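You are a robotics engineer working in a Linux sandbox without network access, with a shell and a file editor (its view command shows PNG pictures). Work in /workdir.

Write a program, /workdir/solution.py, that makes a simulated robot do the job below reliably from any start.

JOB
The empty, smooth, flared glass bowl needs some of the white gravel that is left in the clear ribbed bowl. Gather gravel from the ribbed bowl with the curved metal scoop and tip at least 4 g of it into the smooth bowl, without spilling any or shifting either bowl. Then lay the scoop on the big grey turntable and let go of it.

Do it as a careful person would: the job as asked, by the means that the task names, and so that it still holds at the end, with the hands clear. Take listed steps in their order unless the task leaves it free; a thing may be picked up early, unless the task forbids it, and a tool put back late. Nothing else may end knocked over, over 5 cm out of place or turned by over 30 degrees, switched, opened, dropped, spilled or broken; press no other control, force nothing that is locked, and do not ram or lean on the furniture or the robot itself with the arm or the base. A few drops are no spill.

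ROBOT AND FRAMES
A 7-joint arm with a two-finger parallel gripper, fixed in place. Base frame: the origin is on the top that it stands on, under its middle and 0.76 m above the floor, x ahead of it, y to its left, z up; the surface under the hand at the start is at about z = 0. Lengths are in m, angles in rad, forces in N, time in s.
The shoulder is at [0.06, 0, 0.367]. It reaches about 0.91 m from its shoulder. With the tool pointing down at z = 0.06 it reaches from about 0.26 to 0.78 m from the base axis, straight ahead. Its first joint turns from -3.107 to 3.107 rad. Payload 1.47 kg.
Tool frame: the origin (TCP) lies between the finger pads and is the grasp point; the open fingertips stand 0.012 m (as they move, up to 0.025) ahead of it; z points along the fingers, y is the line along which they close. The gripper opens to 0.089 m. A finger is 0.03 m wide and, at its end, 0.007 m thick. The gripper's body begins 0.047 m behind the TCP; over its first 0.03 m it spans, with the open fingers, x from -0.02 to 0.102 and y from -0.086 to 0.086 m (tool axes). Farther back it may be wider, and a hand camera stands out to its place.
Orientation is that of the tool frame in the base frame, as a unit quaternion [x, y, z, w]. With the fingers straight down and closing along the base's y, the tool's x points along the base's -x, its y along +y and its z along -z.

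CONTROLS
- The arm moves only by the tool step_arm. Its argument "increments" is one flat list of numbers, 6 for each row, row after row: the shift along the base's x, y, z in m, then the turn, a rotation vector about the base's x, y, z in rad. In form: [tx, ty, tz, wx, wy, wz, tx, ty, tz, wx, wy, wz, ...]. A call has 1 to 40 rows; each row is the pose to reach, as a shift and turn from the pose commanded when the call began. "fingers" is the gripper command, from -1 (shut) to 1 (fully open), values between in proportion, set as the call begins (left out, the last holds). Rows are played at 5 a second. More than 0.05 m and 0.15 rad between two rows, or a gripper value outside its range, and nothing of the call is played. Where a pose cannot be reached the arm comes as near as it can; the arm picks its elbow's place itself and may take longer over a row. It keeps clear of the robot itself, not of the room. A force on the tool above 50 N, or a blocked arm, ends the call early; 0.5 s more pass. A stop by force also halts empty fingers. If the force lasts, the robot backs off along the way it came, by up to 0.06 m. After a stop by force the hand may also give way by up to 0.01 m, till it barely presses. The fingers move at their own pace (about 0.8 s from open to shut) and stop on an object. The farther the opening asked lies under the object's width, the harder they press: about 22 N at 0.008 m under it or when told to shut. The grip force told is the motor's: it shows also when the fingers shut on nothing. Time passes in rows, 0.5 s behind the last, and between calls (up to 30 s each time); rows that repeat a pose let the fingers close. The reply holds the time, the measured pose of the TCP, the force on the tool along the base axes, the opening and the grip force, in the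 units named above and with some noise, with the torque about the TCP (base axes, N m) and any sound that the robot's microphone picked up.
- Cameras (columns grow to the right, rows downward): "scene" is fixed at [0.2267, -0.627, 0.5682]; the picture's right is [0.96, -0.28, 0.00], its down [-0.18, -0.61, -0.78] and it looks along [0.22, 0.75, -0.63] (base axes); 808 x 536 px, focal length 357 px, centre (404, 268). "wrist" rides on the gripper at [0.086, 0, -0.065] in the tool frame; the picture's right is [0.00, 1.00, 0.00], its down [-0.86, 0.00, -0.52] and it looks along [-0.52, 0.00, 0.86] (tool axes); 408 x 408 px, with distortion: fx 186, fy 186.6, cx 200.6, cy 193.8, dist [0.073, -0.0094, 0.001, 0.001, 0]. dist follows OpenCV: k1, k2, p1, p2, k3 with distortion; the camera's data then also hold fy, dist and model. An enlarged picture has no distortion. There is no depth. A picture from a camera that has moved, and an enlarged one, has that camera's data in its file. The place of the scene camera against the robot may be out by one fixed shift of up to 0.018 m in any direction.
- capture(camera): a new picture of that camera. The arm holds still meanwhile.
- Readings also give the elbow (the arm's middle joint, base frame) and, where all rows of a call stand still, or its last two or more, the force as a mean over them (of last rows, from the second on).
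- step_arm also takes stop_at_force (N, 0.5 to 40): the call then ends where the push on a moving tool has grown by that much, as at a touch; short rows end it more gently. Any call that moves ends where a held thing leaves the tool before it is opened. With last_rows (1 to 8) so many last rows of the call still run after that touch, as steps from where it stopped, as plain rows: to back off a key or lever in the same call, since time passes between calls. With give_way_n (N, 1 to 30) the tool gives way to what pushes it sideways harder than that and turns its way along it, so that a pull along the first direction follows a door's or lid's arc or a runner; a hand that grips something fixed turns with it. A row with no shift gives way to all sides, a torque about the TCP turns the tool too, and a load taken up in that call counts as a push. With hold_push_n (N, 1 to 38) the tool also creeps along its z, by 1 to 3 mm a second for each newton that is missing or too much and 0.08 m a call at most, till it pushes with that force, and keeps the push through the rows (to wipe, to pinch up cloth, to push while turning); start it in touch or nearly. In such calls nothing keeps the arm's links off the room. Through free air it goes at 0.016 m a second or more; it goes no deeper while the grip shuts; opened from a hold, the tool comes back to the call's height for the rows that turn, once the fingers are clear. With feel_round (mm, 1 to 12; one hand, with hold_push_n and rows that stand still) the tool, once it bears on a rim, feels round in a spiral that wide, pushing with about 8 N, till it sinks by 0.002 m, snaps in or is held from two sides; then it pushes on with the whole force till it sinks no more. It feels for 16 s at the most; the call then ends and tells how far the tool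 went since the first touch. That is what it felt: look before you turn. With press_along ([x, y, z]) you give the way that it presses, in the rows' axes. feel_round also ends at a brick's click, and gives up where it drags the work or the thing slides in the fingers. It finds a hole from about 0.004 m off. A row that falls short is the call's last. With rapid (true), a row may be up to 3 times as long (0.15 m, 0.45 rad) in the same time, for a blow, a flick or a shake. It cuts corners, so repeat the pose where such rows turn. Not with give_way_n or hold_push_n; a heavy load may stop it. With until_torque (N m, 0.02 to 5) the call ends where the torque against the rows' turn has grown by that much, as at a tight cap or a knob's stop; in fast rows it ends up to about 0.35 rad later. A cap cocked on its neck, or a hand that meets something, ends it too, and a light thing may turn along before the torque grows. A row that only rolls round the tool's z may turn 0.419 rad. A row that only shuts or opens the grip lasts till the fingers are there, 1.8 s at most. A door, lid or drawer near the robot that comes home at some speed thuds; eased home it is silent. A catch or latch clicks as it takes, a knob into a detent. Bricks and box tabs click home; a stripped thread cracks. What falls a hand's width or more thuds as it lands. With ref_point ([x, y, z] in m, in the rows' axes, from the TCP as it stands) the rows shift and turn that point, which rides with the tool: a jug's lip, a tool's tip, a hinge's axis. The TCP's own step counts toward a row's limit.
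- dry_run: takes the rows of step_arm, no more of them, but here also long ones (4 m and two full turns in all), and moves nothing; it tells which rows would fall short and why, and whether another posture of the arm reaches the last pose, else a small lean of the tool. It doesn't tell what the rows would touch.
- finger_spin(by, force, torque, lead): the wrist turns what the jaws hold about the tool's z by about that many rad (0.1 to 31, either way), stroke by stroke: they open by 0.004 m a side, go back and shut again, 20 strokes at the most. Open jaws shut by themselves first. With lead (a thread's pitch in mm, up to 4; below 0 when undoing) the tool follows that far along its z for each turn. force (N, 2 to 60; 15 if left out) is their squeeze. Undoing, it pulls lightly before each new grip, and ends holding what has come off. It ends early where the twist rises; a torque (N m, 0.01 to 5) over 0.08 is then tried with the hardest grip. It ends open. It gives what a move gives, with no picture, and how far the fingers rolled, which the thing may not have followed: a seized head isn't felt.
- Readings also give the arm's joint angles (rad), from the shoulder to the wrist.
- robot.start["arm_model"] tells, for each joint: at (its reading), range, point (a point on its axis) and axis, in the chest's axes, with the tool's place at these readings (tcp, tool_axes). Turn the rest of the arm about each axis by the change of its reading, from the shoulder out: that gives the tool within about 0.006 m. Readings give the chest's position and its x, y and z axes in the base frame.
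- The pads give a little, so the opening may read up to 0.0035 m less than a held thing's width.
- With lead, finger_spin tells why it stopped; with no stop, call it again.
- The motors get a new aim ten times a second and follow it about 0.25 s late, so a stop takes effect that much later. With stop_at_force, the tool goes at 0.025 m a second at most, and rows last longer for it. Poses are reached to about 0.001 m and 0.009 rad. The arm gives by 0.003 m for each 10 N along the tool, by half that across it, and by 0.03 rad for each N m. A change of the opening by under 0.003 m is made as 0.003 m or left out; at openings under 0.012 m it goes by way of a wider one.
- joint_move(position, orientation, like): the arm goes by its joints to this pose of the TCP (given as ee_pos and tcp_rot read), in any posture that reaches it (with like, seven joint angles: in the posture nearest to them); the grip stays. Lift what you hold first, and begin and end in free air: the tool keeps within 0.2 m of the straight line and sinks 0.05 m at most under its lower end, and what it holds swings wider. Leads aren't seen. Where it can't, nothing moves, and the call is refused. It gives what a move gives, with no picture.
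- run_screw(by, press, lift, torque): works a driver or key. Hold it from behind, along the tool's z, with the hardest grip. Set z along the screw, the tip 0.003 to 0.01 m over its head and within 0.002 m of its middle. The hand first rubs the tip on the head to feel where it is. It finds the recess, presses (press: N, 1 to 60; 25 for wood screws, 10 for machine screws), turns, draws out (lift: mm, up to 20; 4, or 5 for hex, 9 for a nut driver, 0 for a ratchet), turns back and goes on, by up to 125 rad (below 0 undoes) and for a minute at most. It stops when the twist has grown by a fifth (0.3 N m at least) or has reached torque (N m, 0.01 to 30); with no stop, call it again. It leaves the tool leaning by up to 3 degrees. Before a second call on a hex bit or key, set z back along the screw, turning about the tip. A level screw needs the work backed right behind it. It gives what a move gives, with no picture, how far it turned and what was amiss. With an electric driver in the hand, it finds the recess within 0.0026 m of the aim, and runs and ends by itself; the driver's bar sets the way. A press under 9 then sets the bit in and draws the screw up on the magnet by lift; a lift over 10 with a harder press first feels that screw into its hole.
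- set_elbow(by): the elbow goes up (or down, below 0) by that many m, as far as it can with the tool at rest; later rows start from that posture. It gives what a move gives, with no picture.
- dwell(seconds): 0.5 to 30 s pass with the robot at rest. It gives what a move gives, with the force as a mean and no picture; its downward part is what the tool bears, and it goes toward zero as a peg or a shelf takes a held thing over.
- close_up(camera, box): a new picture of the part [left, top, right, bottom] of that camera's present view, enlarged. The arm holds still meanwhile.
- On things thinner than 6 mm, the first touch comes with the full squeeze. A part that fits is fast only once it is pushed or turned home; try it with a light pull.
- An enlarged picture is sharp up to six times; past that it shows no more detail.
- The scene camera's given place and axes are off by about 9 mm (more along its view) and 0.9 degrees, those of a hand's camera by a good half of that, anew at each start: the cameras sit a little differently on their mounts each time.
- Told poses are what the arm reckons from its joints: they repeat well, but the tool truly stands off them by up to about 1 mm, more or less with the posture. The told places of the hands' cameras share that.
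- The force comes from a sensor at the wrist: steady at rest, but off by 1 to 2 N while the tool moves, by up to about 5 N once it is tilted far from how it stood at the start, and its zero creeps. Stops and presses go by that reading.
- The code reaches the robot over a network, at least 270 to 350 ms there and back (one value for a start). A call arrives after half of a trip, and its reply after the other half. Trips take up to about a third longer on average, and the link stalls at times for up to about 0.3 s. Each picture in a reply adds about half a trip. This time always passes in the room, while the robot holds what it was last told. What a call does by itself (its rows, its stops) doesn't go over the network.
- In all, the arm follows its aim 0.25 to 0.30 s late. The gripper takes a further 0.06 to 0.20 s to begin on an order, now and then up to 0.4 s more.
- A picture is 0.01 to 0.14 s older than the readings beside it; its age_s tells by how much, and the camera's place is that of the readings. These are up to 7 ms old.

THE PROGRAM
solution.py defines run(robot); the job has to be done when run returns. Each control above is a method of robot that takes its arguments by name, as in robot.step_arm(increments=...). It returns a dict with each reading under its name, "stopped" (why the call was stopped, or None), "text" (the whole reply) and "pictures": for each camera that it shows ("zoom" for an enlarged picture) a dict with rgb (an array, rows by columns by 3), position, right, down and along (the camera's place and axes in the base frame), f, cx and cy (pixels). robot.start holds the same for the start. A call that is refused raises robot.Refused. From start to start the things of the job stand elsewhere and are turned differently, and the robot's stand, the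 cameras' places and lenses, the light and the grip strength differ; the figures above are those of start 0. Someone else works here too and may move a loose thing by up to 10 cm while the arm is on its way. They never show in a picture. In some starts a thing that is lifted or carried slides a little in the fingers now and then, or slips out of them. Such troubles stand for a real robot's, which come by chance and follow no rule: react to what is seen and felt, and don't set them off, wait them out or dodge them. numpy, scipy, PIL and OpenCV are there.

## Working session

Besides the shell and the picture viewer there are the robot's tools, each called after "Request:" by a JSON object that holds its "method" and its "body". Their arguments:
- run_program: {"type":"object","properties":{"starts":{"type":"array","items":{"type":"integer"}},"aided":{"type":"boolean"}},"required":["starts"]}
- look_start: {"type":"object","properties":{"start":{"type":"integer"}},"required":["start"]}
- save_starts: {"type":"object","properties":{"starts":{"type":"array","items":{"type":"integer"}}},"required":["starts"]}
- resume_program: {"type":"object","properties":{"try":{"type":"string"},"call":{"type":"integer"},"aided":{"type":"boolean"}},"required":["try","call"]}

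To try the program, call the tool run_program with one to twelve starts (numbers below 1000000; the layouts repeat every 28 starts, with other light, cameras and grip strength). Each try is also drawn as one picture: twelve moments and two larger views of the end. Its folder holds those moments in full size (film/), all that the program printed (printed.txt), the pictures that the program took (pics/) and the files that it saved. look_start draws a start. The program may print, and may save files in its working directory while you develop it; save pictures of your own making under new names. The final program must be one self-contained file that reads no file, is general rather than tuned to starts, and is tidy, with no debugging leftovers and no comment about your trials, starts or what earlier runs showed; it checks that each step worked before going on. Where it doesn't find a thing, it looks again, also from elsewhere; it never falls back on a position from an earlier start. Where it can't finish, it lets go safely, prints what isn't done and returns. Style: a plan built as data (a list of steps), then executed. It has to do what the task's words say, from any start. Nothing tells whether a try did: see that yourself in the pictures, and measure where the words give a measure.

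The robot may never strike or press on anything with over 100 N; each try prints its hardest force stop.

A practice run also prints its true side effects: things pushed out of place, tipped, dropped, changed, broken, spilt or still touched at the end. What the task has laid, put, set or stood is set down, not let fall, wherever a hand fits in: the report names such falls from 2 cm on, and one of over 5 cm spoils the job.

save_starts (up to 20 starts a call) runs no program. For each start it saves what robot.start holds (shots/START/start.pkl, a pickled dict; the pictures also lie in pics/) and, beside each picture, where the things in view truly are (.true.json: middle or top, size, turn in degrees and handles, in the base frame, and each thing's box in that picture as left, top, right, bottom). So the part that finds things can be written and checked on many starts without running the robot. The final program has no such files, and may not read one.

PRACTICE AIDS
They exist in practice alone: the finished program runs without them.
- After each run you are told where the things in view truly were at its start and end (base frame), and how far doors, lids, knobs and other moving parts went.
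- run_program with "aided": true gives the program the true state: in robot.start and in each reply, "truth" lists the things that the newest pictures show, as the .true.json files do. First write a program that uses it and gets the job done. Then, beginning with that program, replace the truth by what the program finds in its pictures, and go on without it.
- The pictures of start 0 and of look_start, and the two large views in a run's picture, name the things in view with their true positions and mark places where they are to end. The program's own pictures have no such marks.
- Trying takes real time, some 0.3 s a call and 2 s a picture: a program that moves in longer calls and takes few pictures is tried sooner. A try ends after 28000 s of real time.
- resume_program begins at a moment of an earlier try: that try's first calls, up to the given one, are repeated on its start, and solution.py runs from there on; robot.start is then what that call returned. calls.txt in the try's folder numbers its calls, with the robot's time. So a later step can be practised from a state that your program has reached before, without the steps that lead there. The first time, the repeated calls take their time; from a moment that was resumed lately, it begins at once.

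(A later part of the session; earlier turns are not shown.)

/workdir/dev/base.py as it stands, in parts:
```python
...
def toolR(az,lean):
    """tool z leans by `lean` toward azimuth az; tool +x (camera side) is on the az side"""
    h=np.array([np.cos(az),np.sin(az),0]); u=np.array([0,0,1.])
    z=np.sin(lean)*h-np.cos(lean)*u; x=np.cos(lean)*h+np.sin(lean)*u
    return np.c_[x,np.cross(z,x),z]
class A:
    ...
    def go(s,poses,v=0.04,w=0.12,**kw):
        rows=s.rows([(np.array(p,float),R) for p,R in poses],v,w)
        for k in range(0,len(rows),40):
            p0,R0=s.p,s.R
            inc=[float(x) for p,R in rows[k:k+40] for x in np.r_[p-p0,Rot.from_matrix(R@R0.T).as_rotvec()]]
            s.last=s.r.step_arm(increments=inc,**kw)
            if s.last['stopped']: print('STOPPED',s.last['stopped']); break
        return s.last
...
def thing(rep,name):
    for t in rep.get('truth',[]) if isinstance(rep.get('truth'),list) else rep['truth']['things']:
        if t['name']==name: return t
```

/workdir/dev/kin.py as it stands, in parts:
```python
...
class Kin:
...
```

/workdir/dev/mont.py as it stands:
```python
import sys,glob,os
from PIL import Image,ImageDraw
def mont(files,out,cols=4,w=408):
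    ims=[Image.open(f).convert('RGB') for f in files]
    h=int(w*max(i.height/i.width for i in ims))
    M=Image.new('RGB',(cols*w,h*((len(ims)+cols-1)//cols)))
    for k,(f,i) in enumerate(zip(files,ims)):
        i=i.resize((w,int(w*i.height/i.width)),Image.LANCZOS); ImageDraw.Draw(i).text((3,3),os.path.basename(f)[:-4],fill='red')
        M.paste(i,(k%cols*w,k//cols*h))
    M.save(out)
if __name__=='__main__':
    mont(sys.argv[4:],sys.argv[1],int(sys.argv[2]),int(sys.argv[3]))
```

Request:
{"method": "run_program", "body": {"starts": [18], "aided": true}}

```text
start 18: the program crashed; ended at 24 s after 19 calls; force stops 0; side effects: scoop is still touched; picture: runs/004_start18/film.png
truly, at the start (base frame, m): metal scoop middle [0.486, 0.075, 0.021], turned -152.0 degrees; ribbed bowl middle [0.211, 0.338, 0.044], turned 34.0 degrees; flared bowl middle [0.467, 0.267, 0.047], turned 178.0 degrees; turntable top [0.792, 0.278, 0.027], turned 0.0 degrees; black can trigger middle [0.189, 0.64, 0.201], turned to -0.0 degrees (shut 0.0, open 17.0); gold can trigger middle [0.316, 0.69, 0.201], turned to -0.0 degrees (shut 0.0, open 17.0); black spray paint can middle [0.22, 0.64, 0.114], turned 0.0 degrees; gold spray paint can middle [0.34, 0.71, 0.114], turned 40.0 degrees; small clay pot middle [0.11, 0.705, 0.04], turned 0.0 degrees; large wooden ball middle [0.485, 0.687, 0.017], turned 0.0 degrees; large wooden ball middle [0.514, 0.685, 0.017], turned -134.0 degrees; large wooden ball middle [0.491, 0.715, 0.017], turned 23.0 degrees
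truly, at the end (base frame, m): metal scoop middle [0.414, -0.327, 0.409], turned 161.0 degrees; ribbed bowl middle [0.211, 0.338, 0.044], turned 34.0 degrees; flared bowl middle [0.467, 0.267, 0.047], turned 178.0 degrees; turntable top [0.792, 0.278, 0.027], turned 0.0 degrees
truly, parts that move: black can trigger turns from 0 (shut) to 17 (open) degrees: -0 at the start, -0 to -0 on the way, -0 at the end; gold can trigger turns from 0 (shut) to 17 (open) degrees: -0 at the start, -0 to -0 on the way, -0 at the end; turntable plate turns from 0 (shut) to 360 (open) degrees: 0 at the start, 0 to 0 on the way, 0 at the end
.278, 0.027], 'size': [0.22, 0.22], 'yaw': 0.0}]
time_s: 16.6
ee_pos: [0.4284, 0.0431, 0.1819]
tcp_rot: [0.937, 0.234, 0.254, -0.063]
contact_force: [-0.3, 0.0, -0.9]
mean force: [-0.19, -0.08, -1.12]
torque: [-0.07, 0.01, 0.01]
finger_gap: 0.0216
finger_force: 27.8
joint angles: [-0.977, 0.035, 0.644, 2.735, -1.578, -0.36, 0.822]
elbow: [0.115, -0.026, 0.6578]
chest position: [0.0, 0.0001, 0.3668]
chest axes: [[1.0, 0.0, 0.0], [0.0, 1.0, 0.0], [0.0, 0.0, 1.0]]
[ 0.493944 -0.339084  0.530304]
[ 0.0293111   0.75720353 -0.65252101]
time_s: 21.6
ee_pos: [0.3614, -0.2972, 0.4502]
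tcp_rot: [0.908, 0.076, 0.236, 0.337]
contact_force: [-0.6, 0.1, -1.1]
torque: [0.0, -0.02, 0.06]
finger_gap: 0.0216
finger_force: 28.7
joint angles: [-1.522, -0.489, 0.487, 2.182, -2.587, -0.595, 1.656]
elbow: [0.0799, 0.0981, 0.6479]
joints allow a turn about the tool's z of: [1.92, -5.061]
chest position: [0.0, 0.0001, 0.3668]
chest axes: [[1.0, 0.0, 0.0], [0.0, 1.0, 0.0], [0.0, 0.0, 1.0]]
side (536, 808, 3)
side2 (536, 808, 3)
side3 (536, 808, 3)
[{'name': 'metal scoop', 'centre': [0.414, -0.327, 0.409], 'size': [0.219, 0.075, 0.041], 'yaw': 161.0, 'tilt': 44, 'foot_top_z': [0.328, 0.489], 'handles': [[0.36, -0.306, 0.439]]}, {'name': 'ribbed bowl', 'centre': [0.211, 0.338, 0.044], 'size': [0.216, 0.216, 0.088], 'yaw': 34.0, 'tilt': 0, 'foot_top_z': [0.0, 0.088]}, {'name': 'flared bowl', 'centre': [0.467, 0.267, 0.047], 'size': [0.18, 0.18, 0.094], 'yaw': 178.0, 'tilt': 0, 'foot_top_z': [0.0, 0.094]}, {'name': 'turntable', 'top': [0.792, 0.278, 0.027], 'size': [0.22, 0.22], 'yaw': 0.0}]
Traceback (most recent call last):
  File "solution.py", line 94, in run
    zoom('all',P+[-.06,0,.1],300)
    ~~~~^^^^^^^^^^^^^^^^^^^^^^^^^
  File "solution.py", line 73, in zoom
    u=px(p); z=robot.close_up(camera='scene',box=[int(u[0]-h),int(u[1]-h*.66),int(u[0]+h),int(u[1]+h*.66)]); a.keep(tag,z); print(tag,z['pictures']['zoom']['rgb'].shape)
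               ~~~~~~~~~~~~~~^^^^^^^^^^^^^^^^^^^^^^^^^^^^^^^^^^^^^^^^^^^^^^^^^^^^^^^^^^^^^^^^^^^^^^^^^^^^^^
Refused: -35 is not a number from 0 to 808
```

```bash
cd /workdir; grep -v "^\[{" runs/004_start18/printed.txt | grep -v chest | head -70 | cut -c1-200; python3 dev/mont.py pics/a.png 3 600 $(ls runs/004_start18/pics/*zoom.png); python3 dev/mont.py pics/b.png 3 408 $(ls runs/004_start18/pics/*wrist.png | grep -v /000)
```

```text
rb (536, 808, 3)
fb (536, 808, 3)
sc (536, 808, 3)
time_s: 4.8
ee_pos: [0.3759, 0.0148, 0.1363]
tcp_rot: [0.938, 0.232, 0.251, -0.064]
contact_force: [-0.3, 0.0, 0.6]
torque: [-0.05, 0.0, 0.01]
finger_gap: 0.0889
finger_force: 0.0
joint angles: [-0.714, 0.108, 0.243, 3.018, -0.967, -0.492, 0.009]
elbow: [0.1301, -0.044, 0.653]
time_s: 7.0
ee_pos: [0.4162, 0.036, 0.0568]
tcp_rot: [0.937, 0.236, 0.251, -0.062]
contact_force: [-0.1, 0.0, 0.1]
torque: [-0.02, -0.01, 0.01]
finger_gap: 0.0444
finger_force: 0.1
joint angles: [-0.41, 0.581, 0.234, 2.859, -0.326, -0.712, -0.44]
elbow: [0.2509, -0.07, 0.584]
joints allow a turn about the tool's z of: [5.411, -4.014]
time_s: 8.6
ee_pos: [0.4289, 0.043, 0.032]
tcp_rot: [0.938, 0.232, 0.251, -0.061]
contact_force: [0.0, 0.2, -0.1]
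torque: [-0.04, -0.01, 0.01]
finger_gap: 0.0444
finger_force: 0.1
joint angles: [-0.349, 0.702, 0.223, 2.779, -0.265, -0.756, -0.461]
elbow: [0.2782, -0.0671, 0.5579]
joints allow a turn about the tool's z of: [5.411, -4.189]
at (536, 808, 3)
time_s: 10.7
ee_pos: [0.4291, 0.0428, 0.033]
tcp_rot: [0.937, 0.234, 0.25, -0.062]
contact_force: [-0.2, -0.2, -0.2]
torque: [-0.01, -0.01, 0.03]
finger_gap: 0.022
finger_force: 27.7
joint angles: [-0.354, 0.696, 0.223, 2.777, -0.274, -0.747, -0.461]
elbow: [0.277, -0.0679, 0.5591]
joints allow a turn about the tool's z of: [5.411, -4.189]
shut (536, 808, 3)
time_s: 13.7
ee_pos: [0.4279, 0.043, 0.1818]
tcp_rot: [0.937, 0.233, 0.253, -0.062]
contact_force: [-0.2, 0.1, -1.2]
torque: [-0.06, 0.02, 0.01]
finger_gap: 0.0216
finger_force: 28.2
joint angles: [-0.979, 0.033, 0.646, 2.737, -1.578, -0.358, 0.822]
elbow: [0.1148, -0.0251, 0.6592]
joints allow a turn about the tool's z of: [2.269, -3.84]
time_s: 16.6
ee_pos: [0.4284, 0.0431, 0.1819]
tcp_rot: [0.937, 0.234, 0.254, -0.063]
contact_force: [-0.3, 0.0, -0.9]
mean force: [-0.19, -0.08, -1.12]
torque: [-0.07, 0.01, 0.01]
finger_gap: 0.0216
finger_force: 27.8
joint angles: [-0.977, 0.035, 0.644, 2.735, -1.578, -0.36, 0.822]
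elbow: [0.115, -0.026, 0.6578]
[ 0.493944 -0.339084  0.530304]
[ 0.0293111   0.75720353 -0.65252101]
time_s: 21.6
ee_pos: [0.3614, -0.2972, 0.4502]
tcp_rot: [0.908, 0.076, 0.236, 0.337]
contact_force: [-0.6, 0.1, -1.1]
```

View /workdir/pics/a.png

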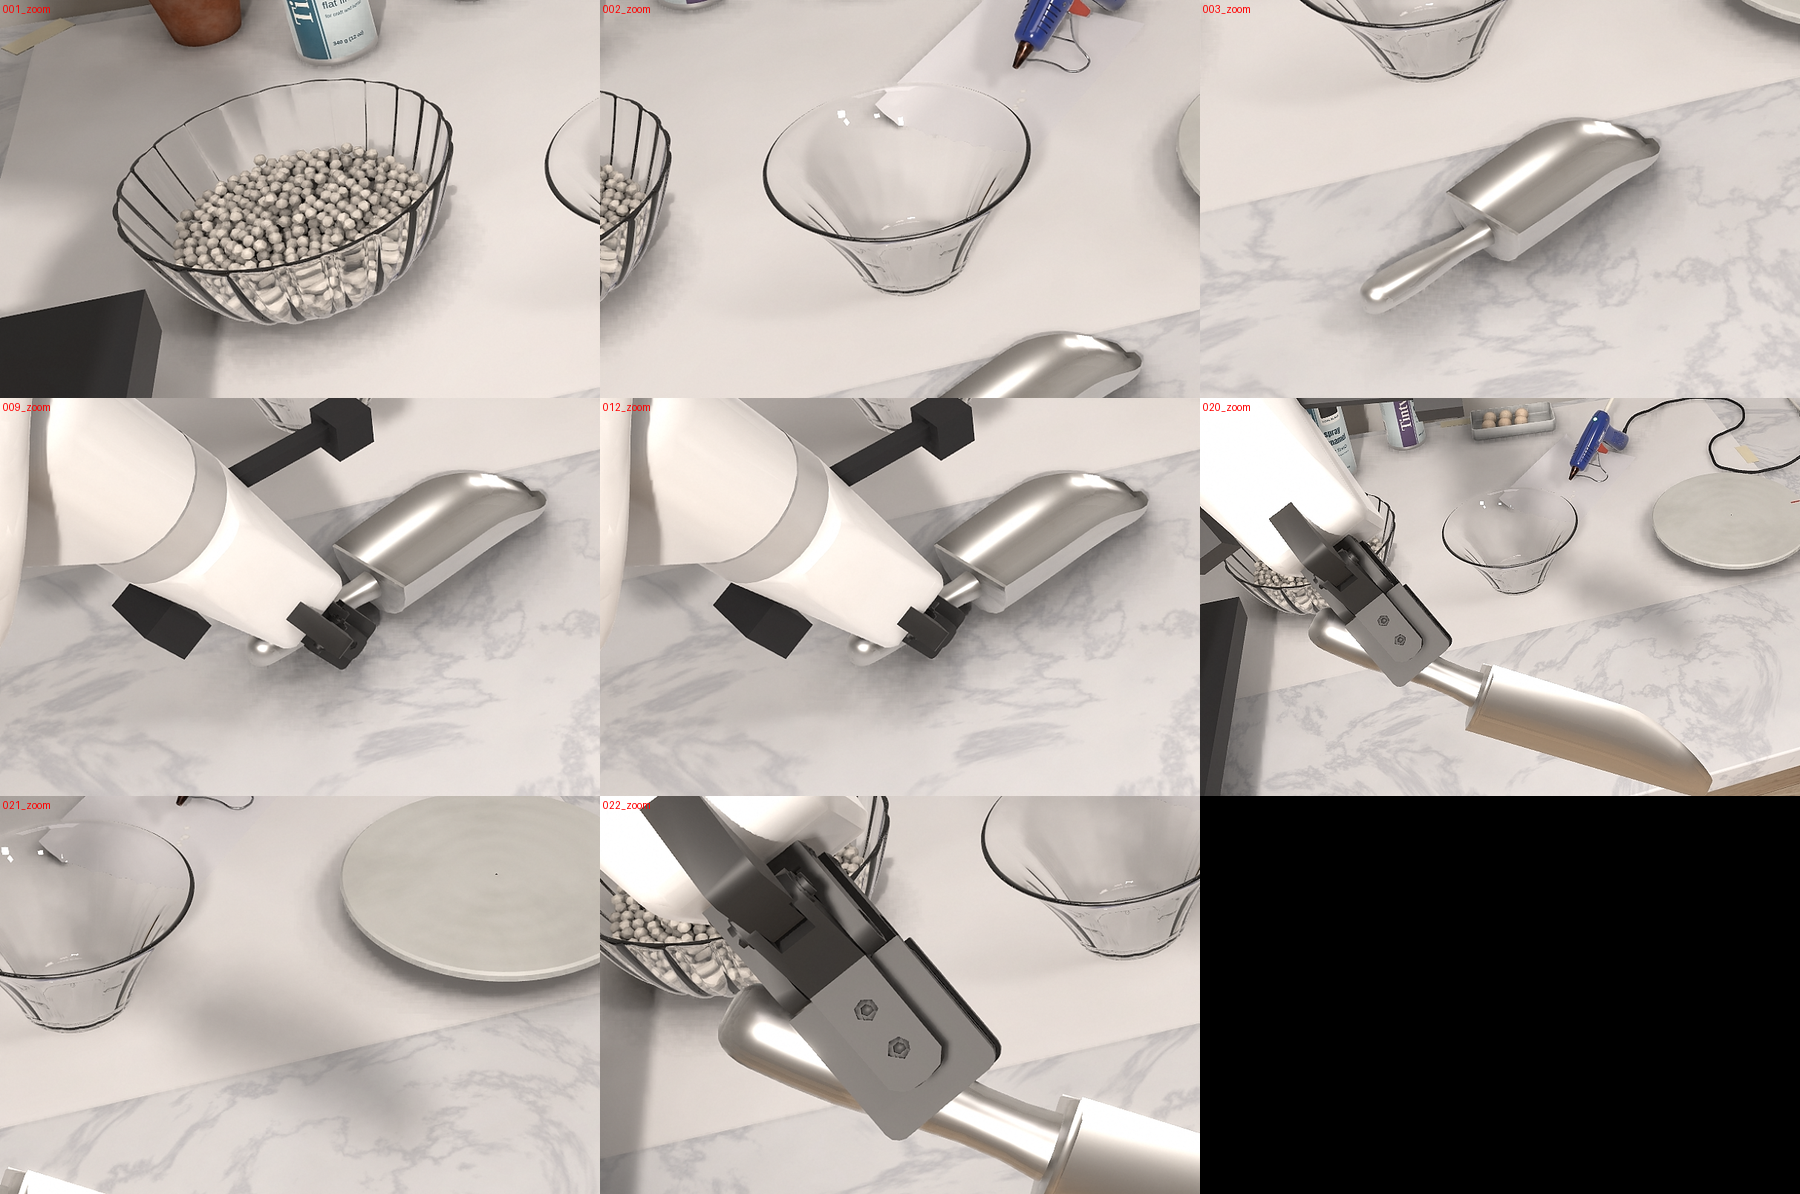

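View /workdir/pics/b.png

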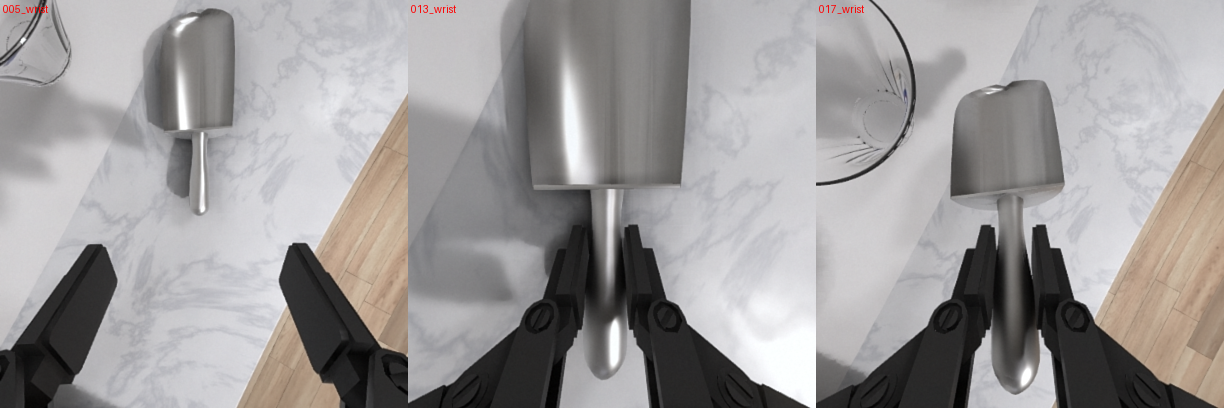

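```bash
cd /workdir; cat > dev/ortho.py <<'E'
import json,numpy as np,cv2
def load(f):
    c={k:(np.array(v) if isinstance(v,list) else v) for k,v in json.load(open(f[:-4]+'.json')).items()}
    c['rgb']=cv2.imread(f)[:,:,::-1].copy(); return c
def proj(c,P):
    d=np.asarray(P)-c['position']; z=d@c['along']; x=d@c['right']/z; y=d@c['down']/z
    if 'dist' in c:
        k1,k2,p1,p2,k3=c['dist']; r=x*x+y*y; g=1+k1*r+k2*r*r+k3*r**3
        x,y=x*g+2*p1*x*y+p2*(r+2*x*x),y*g+p1*(r+2*y*y)+2*p2*x*y
    return np.stack([c['f']*x+c['cx'],c.get('fy',c['f'])*y+c['cy']],-1)
def plane(c,o,u,v,ur,vr,res,grid=0.01):
    U,V=np.meshgrid(np.arange(ur[0],ur[1],res),np.arange(vr[1],vr[0],-res))
    q=proj(c,np.array(o)+U[...,None]*np.array(u)+V[...,None]*np.array(v)).astype(np.float32)-0.5
    im=cv2.remap(c['rgb'],q[...,0],q[...,1],cv2.INTER_CUBIC)
    if grid:
        ov=im.copy()
        for a in np.arange(np.ceil(ur[0]/grid)*grid,ur[1],grid):
            x=int(round((a-ur[0])/res)); cv2.line(ov,(x,0),(x,im.shape[0]),(255,0,0),1); cv2.putText(im,str(int(round(a*1000))),(x+2,12),0,.4,(0,0,255)); cv2.putText(ov,str(int(round(a*1000))),(x+2,12),0,.4,(0,0,255))
        for a in np.arange(np.ceil(vr[0]/grid)*grid,vr[1],grid):
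            y=int(round((vr[1]-a)/res)); cv2.line(ov,(0,y),(im.shape[1],y),(255,0,0),1); cv2.putText(im,str(int(round(a*1000))),(2,y-2),0,.4,(0,0,255)); cv2.putText(ov,str(int(round(a*1000))),(2,y-2),0,.4,(0,0,255))
        im=cv2.addWeighted(im,.7,ov,.3,0)
    return im
E
python3 - <<'E'
import sys; sys.path.insert(0,'dev')
from ortho import *
c=load('runs/003_start25/pics/013_zoom.png'); a=np.radians(13)
u=[np.cos(a),np.sin(a),0]; v=[-np.sin(a),np.cos(a),0]
A=plane(c,[.475,.035,.025],u,v,(-.125,.125),(-.05,.05),0.000167)
c=load('runs/004_start18/pics/020_zoom.png')
h=np.array([0.36,-0.306,0.439]); ce=np.array([0.414,-0.327,0.409]); 
vv=np.array([0.0293111,0.75720353,-0.65252101]); hh=np.array([vv[1],-vv[0],0]); hh/=np.linalg.norm(hh); up=np.cross(hh,vv); 
t=np.radians(22.5); u=np.cos(t)*hh-np.sin(t)*up; v=np.sin(t)*hh+np.cos(t)*up
B=plane(c,ce,u,v,(-.125,.125),(-.05,.07),0.000167)
cv2.imwrite('pics/a.png',np.vstack([A,B])[:,:,::-1])
E
```

```text
(no output)
```

View /workdir/pics/a.png

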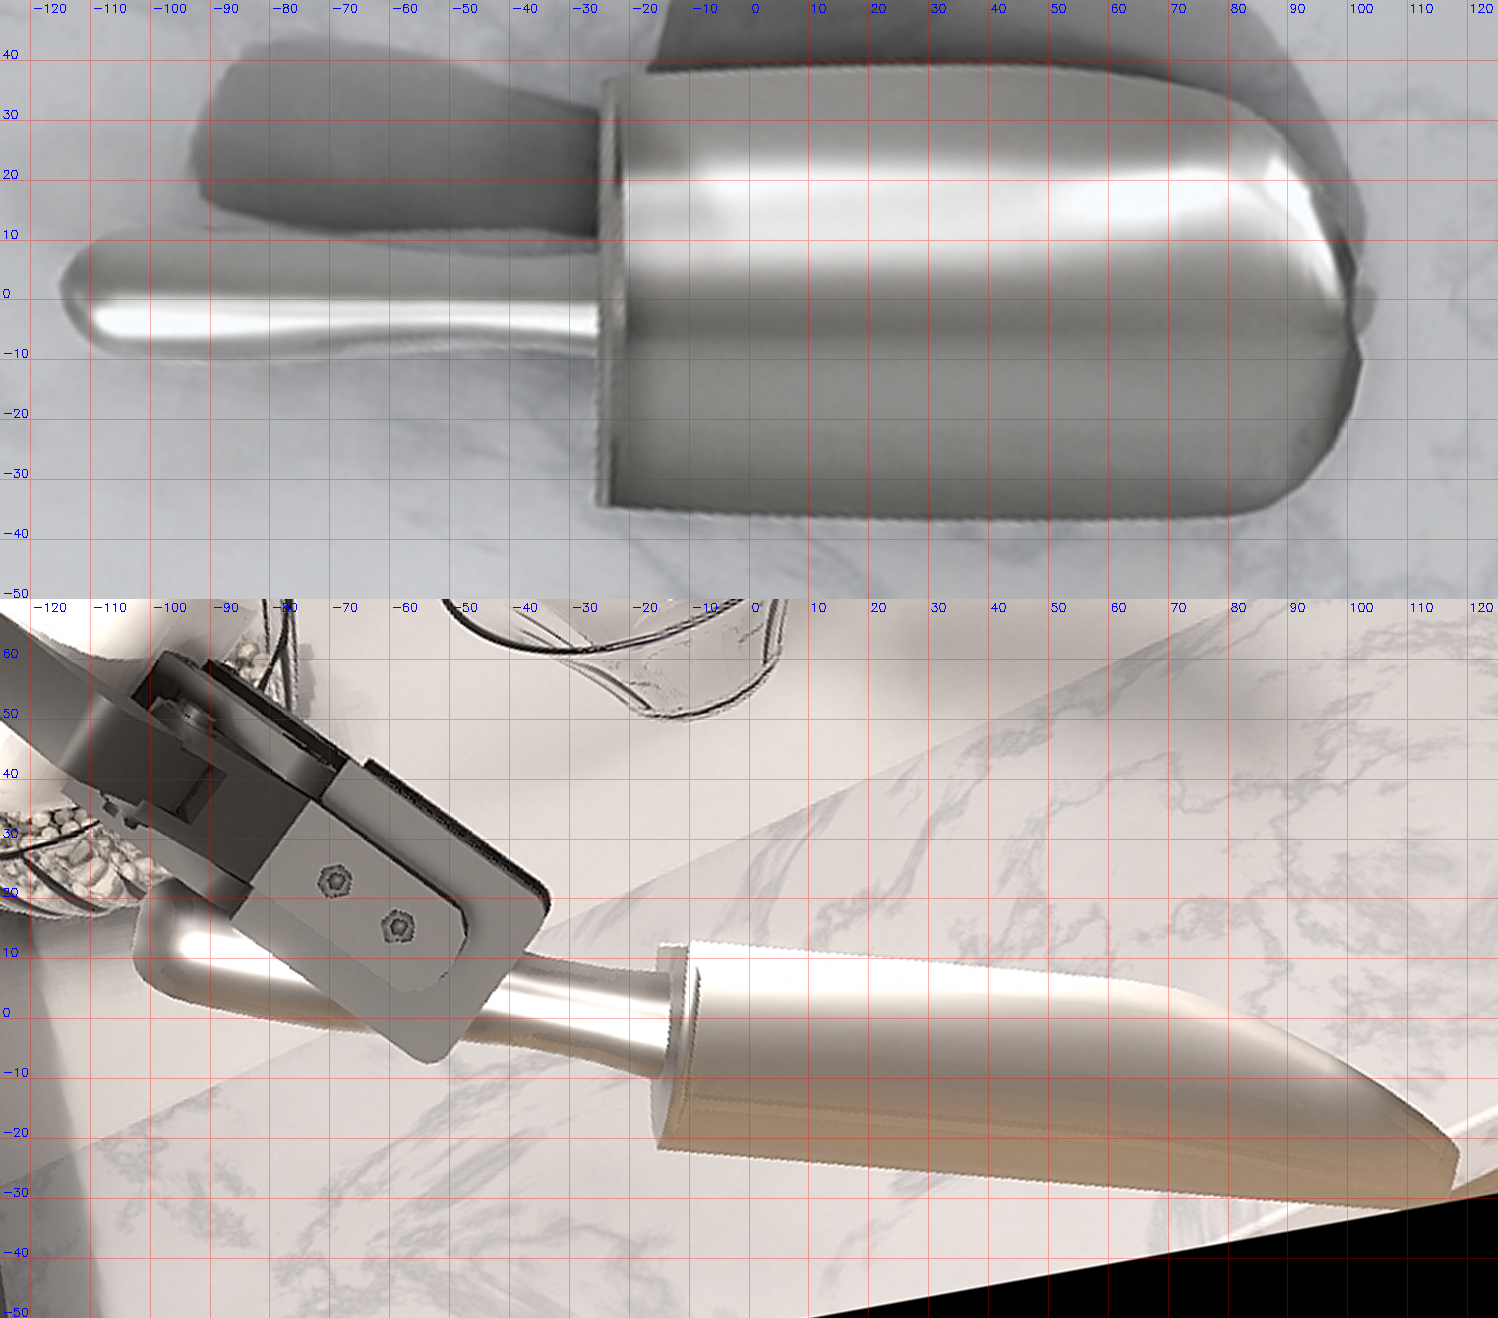

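```bash
cd /workdir; cat > dev/e3.py <<'E'
def run(robot):
    a=A(robot); K=Kin(robot.start)
    def scoop(): return thing(robot.capture(camera='wrist'),'metal scoop')
    sc=thing(robot.start,'metal scoop')
    first=True
    for lean,x,z in [(0,-0.040,0.028),(0,-0.05,0.028),(0,-0.065,0.028),(0,-0.085,0.028),(20,-0.045,0.03),(20,-0.055,0.03),(20,-0.08,0.03),(35,-0.050,0.031),(35,-0.06,0.031),(35,-0.085,0.031),(50,-0.052,0.031),(50,-0.075,0.031)]:
        az=np.radians(sc['yaw'])+np.pi; h=np.array([np.cos(az),np.sin(az),0])
        R=toolR(az,np.radians(lean)); g=np.array(sc['centre'])+x*h; g[2]=z
        if first:
            a.last=robot.joint_move(position=list(g+[0,0,.1]),orientation=list(Rot.from_matrix(R).as_quat()),like=[0,0.5,0,2,0,1,0.6]); first=False
        a.go([(g+[0,0,.06],R)],fingers=0.1)
        a.go([(g,R)],v=0.015); r=a.go([(g,R)],fingers=-1); t0=thing(r,'metal scoop')
        r=a.go([(g+[0,0,.07],R)],v=0.015); t1=thing(r,'metal scoop')
        r=robot.dwell(seconds=3); t2=scoop()
        print(lean,x,z,'gap',r['finger_gap'],r['finger_force'],'F',r['mean force'],r['torque'],'tilt',[t and t['tilt'] for t in (t0,t1,t2)],np.round(np.array(t2['centre'])-sc['centre'],3),t2['handles'])
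        a.go([(g,R)],v=0.01); a.go([(g,R)],fingers=0.1); a.go([(g+[0,0,.08],R)])
        sc=scoop(); print('   ',sc['centre'],sc['yaw'],sc['tilt'])
E
cat dev/base.py dev/kin.py dev/e3.py > solution.py
```

```text
(no output)
```

Request:
{"method": "run_program", "body": {"starts": [20], "aided": true}}

```text
start 20: the program ran to its end; ended at 212 s after 121 calls; force stops 0; side effects: none; picture: runs/005_start20/film.png
truly, at the start (base frame, m): metal scoop middle [0.677, 0.043, 0.021], turned 179.0 degrees; ribbed bowl middle [0.217, 0.332, 0.044], turned 96.0 degrees; flared bowl middle [0.482, 0.242, 0.047], turned 14.0 degrees; turntable top [0.792, 0.228, 0.027], turned 0.0 degrees; sheet of paper middle [0.59, 0.439, 0.003], its own corners [[0.468, 0.402, 0.016], [0.572, 0.311, 0.001], [0.715, 0.473, 0.001], [0.612, 0.563, 0.018]], 100% lying open; loaded glue stick middle [0.666, 0.482, 0.092], slid to 0.03 (shut 0.0, open 0.1); wire stand middle [0.629, 0.444, 0.015], turned to -0.0 degrees (shut 0.0, open 60.0); glue gun middle [0.647, 0.463, 0.031], turned 45.0 degrees; turntable plate middle [0.792, 0.228, 0.022], turned to 0.0 degrees (shut 0.0, open 360.0)
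truly, at the end (base frame, m): metal scoop middle [0.769, 0.07, 0.021], turned 180.0 degrees; ribbed bowl middle [0.217, 0.332, 0.044], turned 96.0 degrees; flared bowl middle [0.482, 0.242, 0.047], turned 14.0 degrees; turntable top [0.792, 0.228, 0.027], turned 0.0 degrees; turntable plate middle [0.792, 0.228, 0.022], turned to -0.2 degrees (shut 0.0, open 360.0); round wooden plaque middle [1.0, 0.15, 0.006], turned 20.0 degrees; outlet switch middle [1.06, 0.272, 0.039], turned to 14.0 degrees (shut -14.0, open 14.0)
truly, parts that move: loaded glue stick slides from 0 (shut) to 100 (open) mm: 30 at the start, 30 to 30 on the way, 30 at the end; wire stand turns from 0 (shut) to 60 (open) degrees: -0 at the start, -0 to -0 on the way, -0 at the end; turntable plate turns from 0 (shut) to 360 (open) degrees: 0 at the start, -0.4 to 0 on the way, -0.2 at the end; outlet switch turns from -14 (shut) to 14 (open) degrees: 14 at the start, 14 to 14 on the way, 14 at the end
0 -0.04 0.028 gap 0.0 18.4 F [0.05, 0.11, 0.07] [-0.03, 0.01, -0.01] tilt [0, 0, 0] [0.085 0.005 0.   ] [[0.697, 0.048, 0.025]]
    [0.763, 0.048, 0.021] 178.0 0
0 -0.05 0.028 gap 0.0196 22.1 F [0.12, -0.03, -0.6] [0.01, 0.08, 0.01] tilt [2, 22, 22] [-0.007  0.003  0.046] [[0.697, 0.05, 0.096]]
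    [0.763, 0.05, 0.021] 178.0 0
0 -0.065 0.028 gap 0.0219 21.9 F [0.1, -0.12, -0.44] [0.01, -0.01, 0.0] tilt [2, 23, 23] [-0.009  0.004  0.04 ] [[0.695, 0.052, 0.09]]
    [0.762, 0.052, 0.021] 178.0 0
0 -0.085 0.028 gap 0.0219 21.9 F [0.28, 0.06, -0.93] [0.0, 0.16, 0.0] tilt [0, 1, 1] [0.    0.001 0.07 ] [[0.697, 0.054, 0.095]]
    [0.762, 0.054, 0.021] 178.0 0
20 -0.045 0.03 gap 0.0184 22.0 F [-0.44, 0.04, -0.69] [-0.01, 0.01, 0.01] tilt [1, 1, 1] [0.    0.002 0.07 ] [[0.696, 0.056, 0.095]]
    [0.763, 0.057, 0.021] 179.0 0
20 -0.055 0.03 gap 0.0204 21.6 F [0.23, 0.04, -0.57] [-0.03, 0.05, 0.01] tilt [0, 22, 24] [-0.008  0.005  0.042] [[0.697, 0.059, 0.093]]
    [0.765, 0.061, 0.021] 179.0 0
20 -0.08 0.03 gap 0.0224 21.8 F [0.41, -0.06, -0.95] [-0.04, 0.15, -0.01] tilt [3, 4, 4] [0.    0.001 0.068] [[0.699, 0.062, 0.094]]
    [0.765, 0.062, 0.021] 179.0 0
35 -0.05 0.031 gap 0.0192 21.9 F [0.12, 0.29, 0.02] [-0.05, 0.08, -0.01] tilt [3, 25, 25] [-0.007  0.004  0.043] [[0.701, 0.063, 0.095]]
    [0.766, 0.065, 0.021] 180.0 0
35 -0.06 0.031 gap 0.0213 21.7 F [-0.06, 0.1, 0.13] [-0.03, 0.04, 0.0] tilt [0, 23, 23] [-0.007  0.002  0.04 ] [[0.7, 0.065, 0.09]]
    [0.767, 0.069, 0.021] 180.0 0
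35 -0.085 0.031 gap 0.0219 22.1 F [0.32, 0.0, -0.32] [0.0, 0.21, 0.02] tilt [1, 1, 1] [0.001 0.003 0.069] [[0.703, 0.07, 0.094]]
    [0.768, 0.07, 0.021] -180.0 0
50 -0.052 0.031 gap 0.0192 22.1 F [0.11, -0.03, -0.77] [-0.02, 0.09, 0.01] tilt [4, 20, 20] [-0.006  0.002  0.045] [[0.702, 0.07, 0.092]]
    [0.769, 0.07, 0.021] -180.0 0
50 -0.075 0.031 gap 0.0219 21.5 F [-0.02, -0.06, -0.83] [-0.01, 0.12, 0.01] tilt [3, 3, 3] [-0.001  0.001  0.07 ] [[0.703, 0.07, 0.095]]
    [0.769, 0.07, 0.021] 180.0 0
```

```bash
cd /workdir; cat > dev/e4.py <<'E'
def run(robot):
    a=A(robot); K=Kin(robot.start)
    def scoop(): return thing(robot.capture(camera='wrist'),'metal scoop')
    sc=thing(robot.start,'metal scoop')
    first=True
    for lean,x,z in [(0,-0.088,0.028),(20,-0.088,0.03),(35,-0.085,0.031),(35,-0.092,0.031),(35,-0.078,0.031),(50,-0.08,0.031),(0,-0.036,0.028),(20,-0.043,0.03),(35,-0.046,0.031)]:
        az=np.radians(sc['yaw'])+np.pi; h=np.array([np.cos(az),np.sin(az),0])
        R=toolR(az,np.radians(lean)); g=np.array(sc['centre'])+x*h; g[2]=z
        if first:
            a.last=robot.joint_move(position=list(g+[0,0,.1]),orientation=list(Rot.from_matrix(R).as_quat()),like=[0,0.5,0,2,0,1,0.6]); first=False
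            sc=scoop(); az=np.radians(sc['yaw'])+np.pi; h=np.array([np.cos(az),np.sin(az),0])
            R=toolR(az,np.radians(lean)); g=np.array(sc['centre'])+x*h; g[2]=z
        a.go([(g+[0,0,.06],R)],fingers=0.1)
        a.go([(g,R)],v=0.015); r=a.go([(g,R)],fingers=-1); t0=thing(r,'metal scoop')
        r=a.go([(g+[0,0,.07],R)],v=0.015); t1=thing(r,'metal scoop')
        R2=toolR(az,np.radians(lean-12)); L=0.105-x; zc=z+L*np.sin(np.radians(12))
        r=a.go([(g+[0,0,zc-z+0.01],R2)],v=0.015); r=robot.dwell(seconds=1); f0=np.array(r['mean force']); 
        print(lean,x,z,'gap',r['finger_gap'],r['finger_force'],'tilt',[t and t['tilt'] for t in (t0,t1,thing(r,'metal scoop'))])
        out=[]
        for d in (0.002,0.005,0.008,0.012,0.016,0.022):
            a.go([(g+[0,0,zc-z-d],R2)],v=0.003); r=robot.dwell(seconds=1)
            out.append((d,round(r['mean force'][2]-f0[2],2),thing(r,'metal scoop')['tilt']))
        print('    ',[(d,float(f),t) for d,f,t in out])
        r=a.go([(g+[0,0,zc-z+0.01],R2)],v=0.01); print('    after',thing(r,'metal scoop')['tilt'])
        a.go([(g+[0,0,0.002],toolR(az,np.radians(lean-6)))],v=0.01); a.go([(a.p,a.R)],fingers=0.1); a.go([(g+[0,0,.08],R)])
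        sc=scoop(); print('   ',sc['centre'],sc['yaw'],sc['tilt'])
E
cat dev/base.py dev/kin.py dev/e4.py > solution.py
```

```text
(no output)
```

Request:
{"method": "run_program", "body": {"starts": [20], "aided": true}}

```text
start 20: the program ran to its end; ended at 339 s after 209 calls; force stops 1, the hardest at 50 N; side effects: none; picture: runs/006_start20/film.png
truly, at the start (base frame, m): metal scoop middle [0.677, 0.043, 0.021], turned 179.0 degrees; ribbed bowl middle [0.217, 0.332, 0.044], turned 96.0 degrees; flared bowl middle [0.482, 0.242, 0.047], turned 14.0 degrees; turntable top [0.792, 0.228, 0.027], turned 0.0 degrees; sheet of paper middle [0.59, 0.439, 0.003], its own corners [[0.468, 0.402, 0.016], [0.572, 0.311, 0.001], [0.715, 0.473, 0.001], [0.612, 0.563, 0.018]], 100% lying open; loaded glue stick middle [0.666, 0.482, 0.092], slid to 0.03 (shut 0.0, open 0.1); wire stand middle [0.629, 0.444, 0.015], turned to -0.0 degrees (shut 0.0, open 60.0); glue gun middle [0.647, 0.463, 0.031], turned 45.0 degrees; turntable plate middle [0.792, 0.228, 0.022], turned to 0.0 degrees (shut 0.0, open 360.0)
truly, at the end (base frame, m): metal scoop middle [0.638, 0.081, 0.021], turned -145.0 degrees; ribbed bowl middle [0.217, 0.332, 0.044], turned 96.0 degrees; flared bowl middle [0.482, 0.242, 0.047], turned 14.0 degrees; turntable top [0.794, 0.23, 0.027], turned -2.0 degrees; turntable plate middle [0.794, 0.23, 0.022], turned to -2.5 degrees (shut 0.0, open 360.0); round wooden plaque middle [1.0, 0.15, 0.006], turned 20.0 degrees; glue gun middle [0.647, 0.463, 0.031], turned 45.0 degrees
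truly, parts that move: loaded glue stick slides from 0 (shut) to 100 (open) mm: 30 at the start, 30 to 30 on the way, 30 at the end; wire stand turns from 0 (shut) to 60 (open) degrees: -0 at the start, -0 to -0 on the way, -0 at the end; turntable plate turns from 0 (shut) to 360 (open) degrees: 0 at the start, -3.4 to 0 on the way, -2.5 at the end
0 -0.088 0.028 gap 0.0257 22.2 tilt [101, 102, 98]
     [(0.002, 0.05, 98), (0.005, 0.14, 98), (0.008, 0.16, 98), (0.012, 0.15, 98), (0.016, 2.76, 99), (0.022, 7.12, 99)]
    after 100
    [0.633, 0.054, 0.021] -172.0 21
20 -0.088 0.03 gap 0.0219 21.8 tilt [18, 18, 21]
     [(0.002, 0.24, 21), (0.005, 1.5, 20), (0.008, 1.29, 18), (0.012, 0.94, 17), (0.016, 1.15, 16), (0.022, 1.12, 14)]
    after 13
    [0.633, 0.061, 0.021] -172.0 0
35 -0.085 0.031 gap 0.0219 21.8 tilt [3, 3, 12]
     [(0.002, 1.09, 12), (0.005, 1.0, 10), (0.008, 0.98, 10), (0.012, 1.54, 8), (0.016, 1.38, 7), (0.022, 0.96, 5)]
    after 5
    [0.632, 0.064, 0.021] -171.0 0
35 -0.092 0.031 gap 0.0219 22.0 tilt [0, 0, 12]
     [(0.002, 0.94, 12), (0.005, 0.98, 11), (0.008, 0.51, 10), (0.012, 0.74, 9), (0.016, 1.25, 8), (0.022, 1.18, 7)]
    after 8
    [0.63, 0.068, 0.021] -171.0 0
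35 -0.078 0.031 gap 0.0219 21.8 tilt [2, 4, 15]
     [(0.002, 1.19, 11), (0.005, 0.78, 10), (0.008, 0.22, 9), (0.012, 1.07, 8), (0.016, 1.3, 7), (0.022, 1.19, 5)]
    after 5
    [0.629, 0.07, 0.021] -171.0 0
50 -0.08 0.031 gap 0.0219 21.9 tilt [1, 1, 12]
     [(0.002, 1.01, 12), (0.005, 0.05, 10), (0.008, -0.35, 10), (0.012, 0.73, 8), (0.016, 0.74, 7), (0.022, 0.36, 5)]
    after 5
    [0.626, 0.073, 0.021] -171.0 0
STOPPED stopped in row 1: the force on the tool passed its limit at 50 N (the readings are from after the stop); the commanded pose is now the measured one
0 -0.036 0.028 gap 0.0304 12.7 tilt [15, 0, 0]
     [(0.002, 0.14, 0), (0.005, 0.2, 0), (0.008, 0.44, 0), (0.012, 0.51, 0), (0.016, 0.39, 0), (0.022, 0.13, 0)]
    after 0
    [0.639, 0.067, 0.021] -146.0 0
20 -0.043 0.03 gap 0.0192 21.5 tilt [1, 19, 15]
     [(0.002, 0.37, 11), (0.005, 0.01, 11), (0.008, 0.43, 9), (0.012, 0.25, 8), (0.016, 0.4, 8), (0.022, -0.02, 7)]
    after 16
    [0.64, 0.075, 0.021] -146.0 1
35 -0.046 0.031 gap 0.0192 19.2 tilt [4, 21, 15]
     [(0.002, -0.87, 11), (0.005, 0.55, 10), (0.008, 0.44, 10), (0.012, 0.5, 9), (0.016, 0.56, 9), (0.022, -0.36, 8)]
    after 16
    [0.638, 0.081, 0.021] -145.0 1
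```

View /workdir/runs/006_start20/film.png

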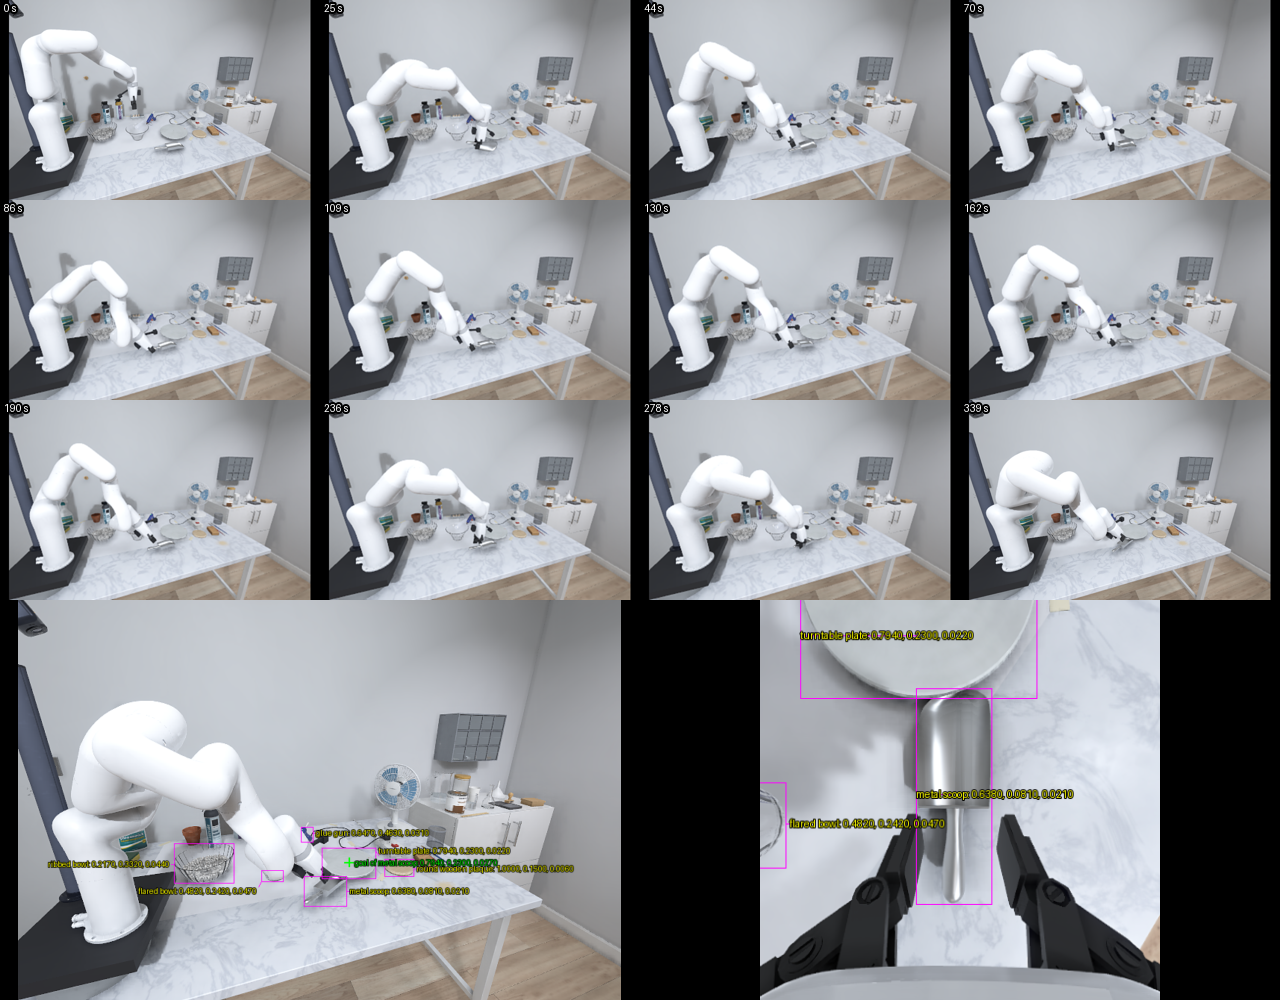

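```bash
cd /workdir; python3 - <<'E'
import sys; sys.path.insert(0,'dev')
from ortho import *
c1=load('runs/003_start25/pics/028_zoom.png'); c2=load('runs/003_start25/pics/031_zoom.png')
zs=np.arange(0.0,0.07,0.002); S=[]
for z in zs:
    A,B=[cv2.cvtColor(plane(c,[.211,.325,z],[1,0,0],[0,1,0],(-.11,.11),(-.11,.11),0.001,0),cv2.COLOR_RGB2GRAY).astype(np.float32) for c in (c1,c2)]
    A-=cv2.GaussianBlur(A,(0,0),4);B-=cv2.GaussianBlur(B,(0,0),4); g=lambda x:cv2.GaussianBlur(x,(0,0),8)
    S.append(g(A*B)/np.sqrt(g(A*A)*g(B*B)+1))
S=np.array(S); print((zs[S.argmax(0)][30:200:20,30:200:20]*1000).astype(int)); print(S.max(0)[30:200:20,30:200:20].round(1))
ims=[]
for f,cen in (('runs/004_start18/pics/001_zoom.png',[.211,.338,0]),('runs/004_start18/pics/002_zoom.png',[.467,.267,0])):
    c=load(f); im=c['rgb'].copy(); t=np.linspace(0,2*np.pi,100)
    prof=[(0.108,0.088),(0.092,0.035),(0.06,0.0)] if '001' in f else [(0.09,0.094),(0.06,0.05),(0.04,0)]
    for r,z in prof:
        q=proj(c,np.array(cen)+np.c_[r*np.cos(t),r*np.sin(t),z+0*t]); cv2.polylines(im,[q.astype(np.int32)],True,(255,0,0),1)
    ims.append(im)
cv2.imwrite('pics/a.png',np.hstack(ims)[:,:,::-1])
E
```

```text
[[68 44 42 44 44 44 44  6  0]
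 [26 44 44 46 46 44 44 44  4]
 [46 46 48 48 48 46 46 44 44]
 [46 48 54 52 48 50 48 46 44]
 [44 46 48 52 50 50 48 46 42]
 [46 48 48 50 50 52 48 46 44]
 [46 48 48 52 52 52 48 44 44]
 [50 44 46 50 48 48 48 46 68]
 [26  8 48 48 48 48 48 28  0]]
[[0.2 0.2 0.5 0.7 0.6 0.6 0.4 0.3 0.1]
 [0.3 0.6 0.6 0.6 0.7 0.7 0.7 0.4 0.1]
 [0.6 0.6 0.3 0.7 0.7 0.7 0.7 0.7 0.2]
 [0.5 0.5 0.6 0.5 0.4 0.7 0.6 0.7 0.5]
 [0.6 0.6 0.4 0.6 0.7 0.7 0.6 0.7 0.4]
 [0.7 0.7 0.8 0.6 0.8 0.7 0.5 0.7 0.4]
 [0.6 0.6 0.7 0.5 0.8 0.6 0.5 0.6 0.2]
 [0.5 0.6 0.5 0.6 0.5 0.6 0.6 0.3 0.2]
 [0.1 0.2 0.6 0.6 0.7 0.6 0.4 0.  0. ]]
```

View /workdir/pics/a.png

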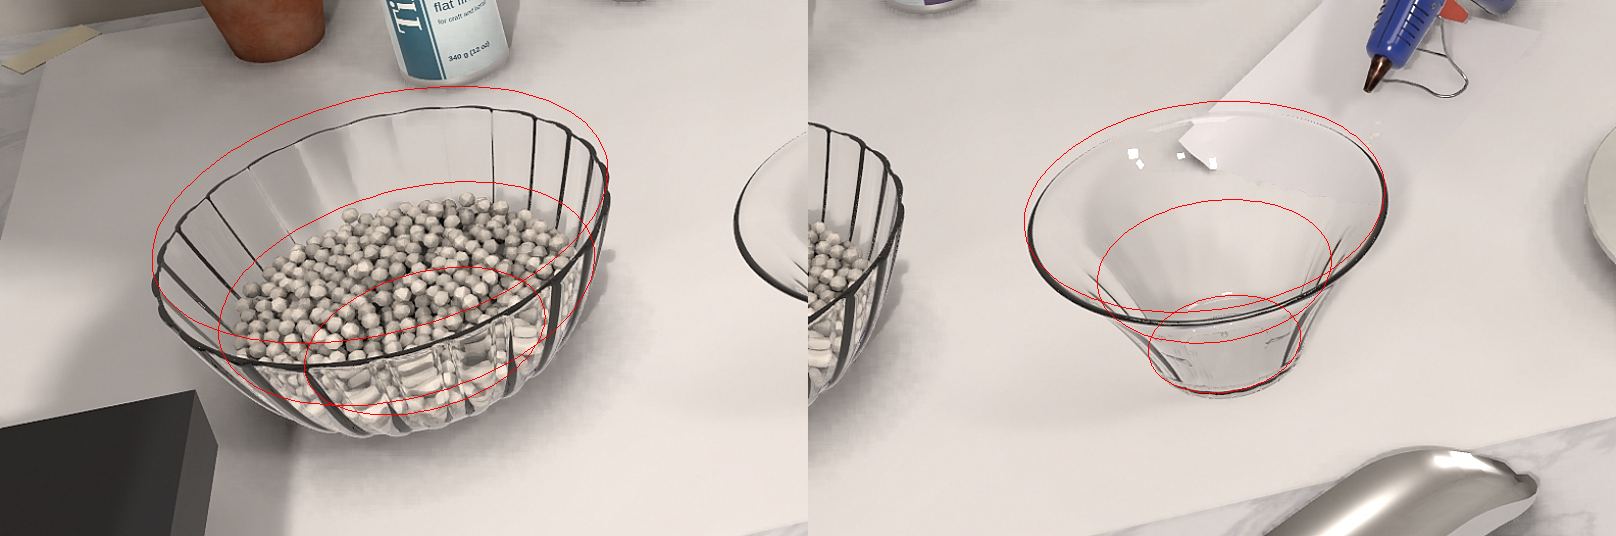

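```bash
cd /workdir; ls . dev runs; sed -n 1,14p runs/006_start20/calls.txt; python3 dev/mont.py pics/a.png 4 408 $(ls runs/006_start20/pics/*wrist.png | head -4)
```

```text
.:
dev
lay.py
pics
runs
shots
solution.py
start0

dev:
base.py
e1.py
e2.py
e3.py
e4.py
kin.py
mont.py
ortho.py

runs:
003_start25
004_start18
005_start20
006_start20
1 4.1 s joint_move
2 4.4 s capture
3 6.2 s step_arm
4 8.1 s step_arm
5 9.9 s step_arm
6 11.8 s step_arm
7 13.1 s step_arm
8 14.9 s dwell
9 16.8 s step_arm
10 18.6 s dwell
11 19.7 s step_arm
12 21.5 s dwell
13 22.8 s step_arm
14 24.7 s dwell
```

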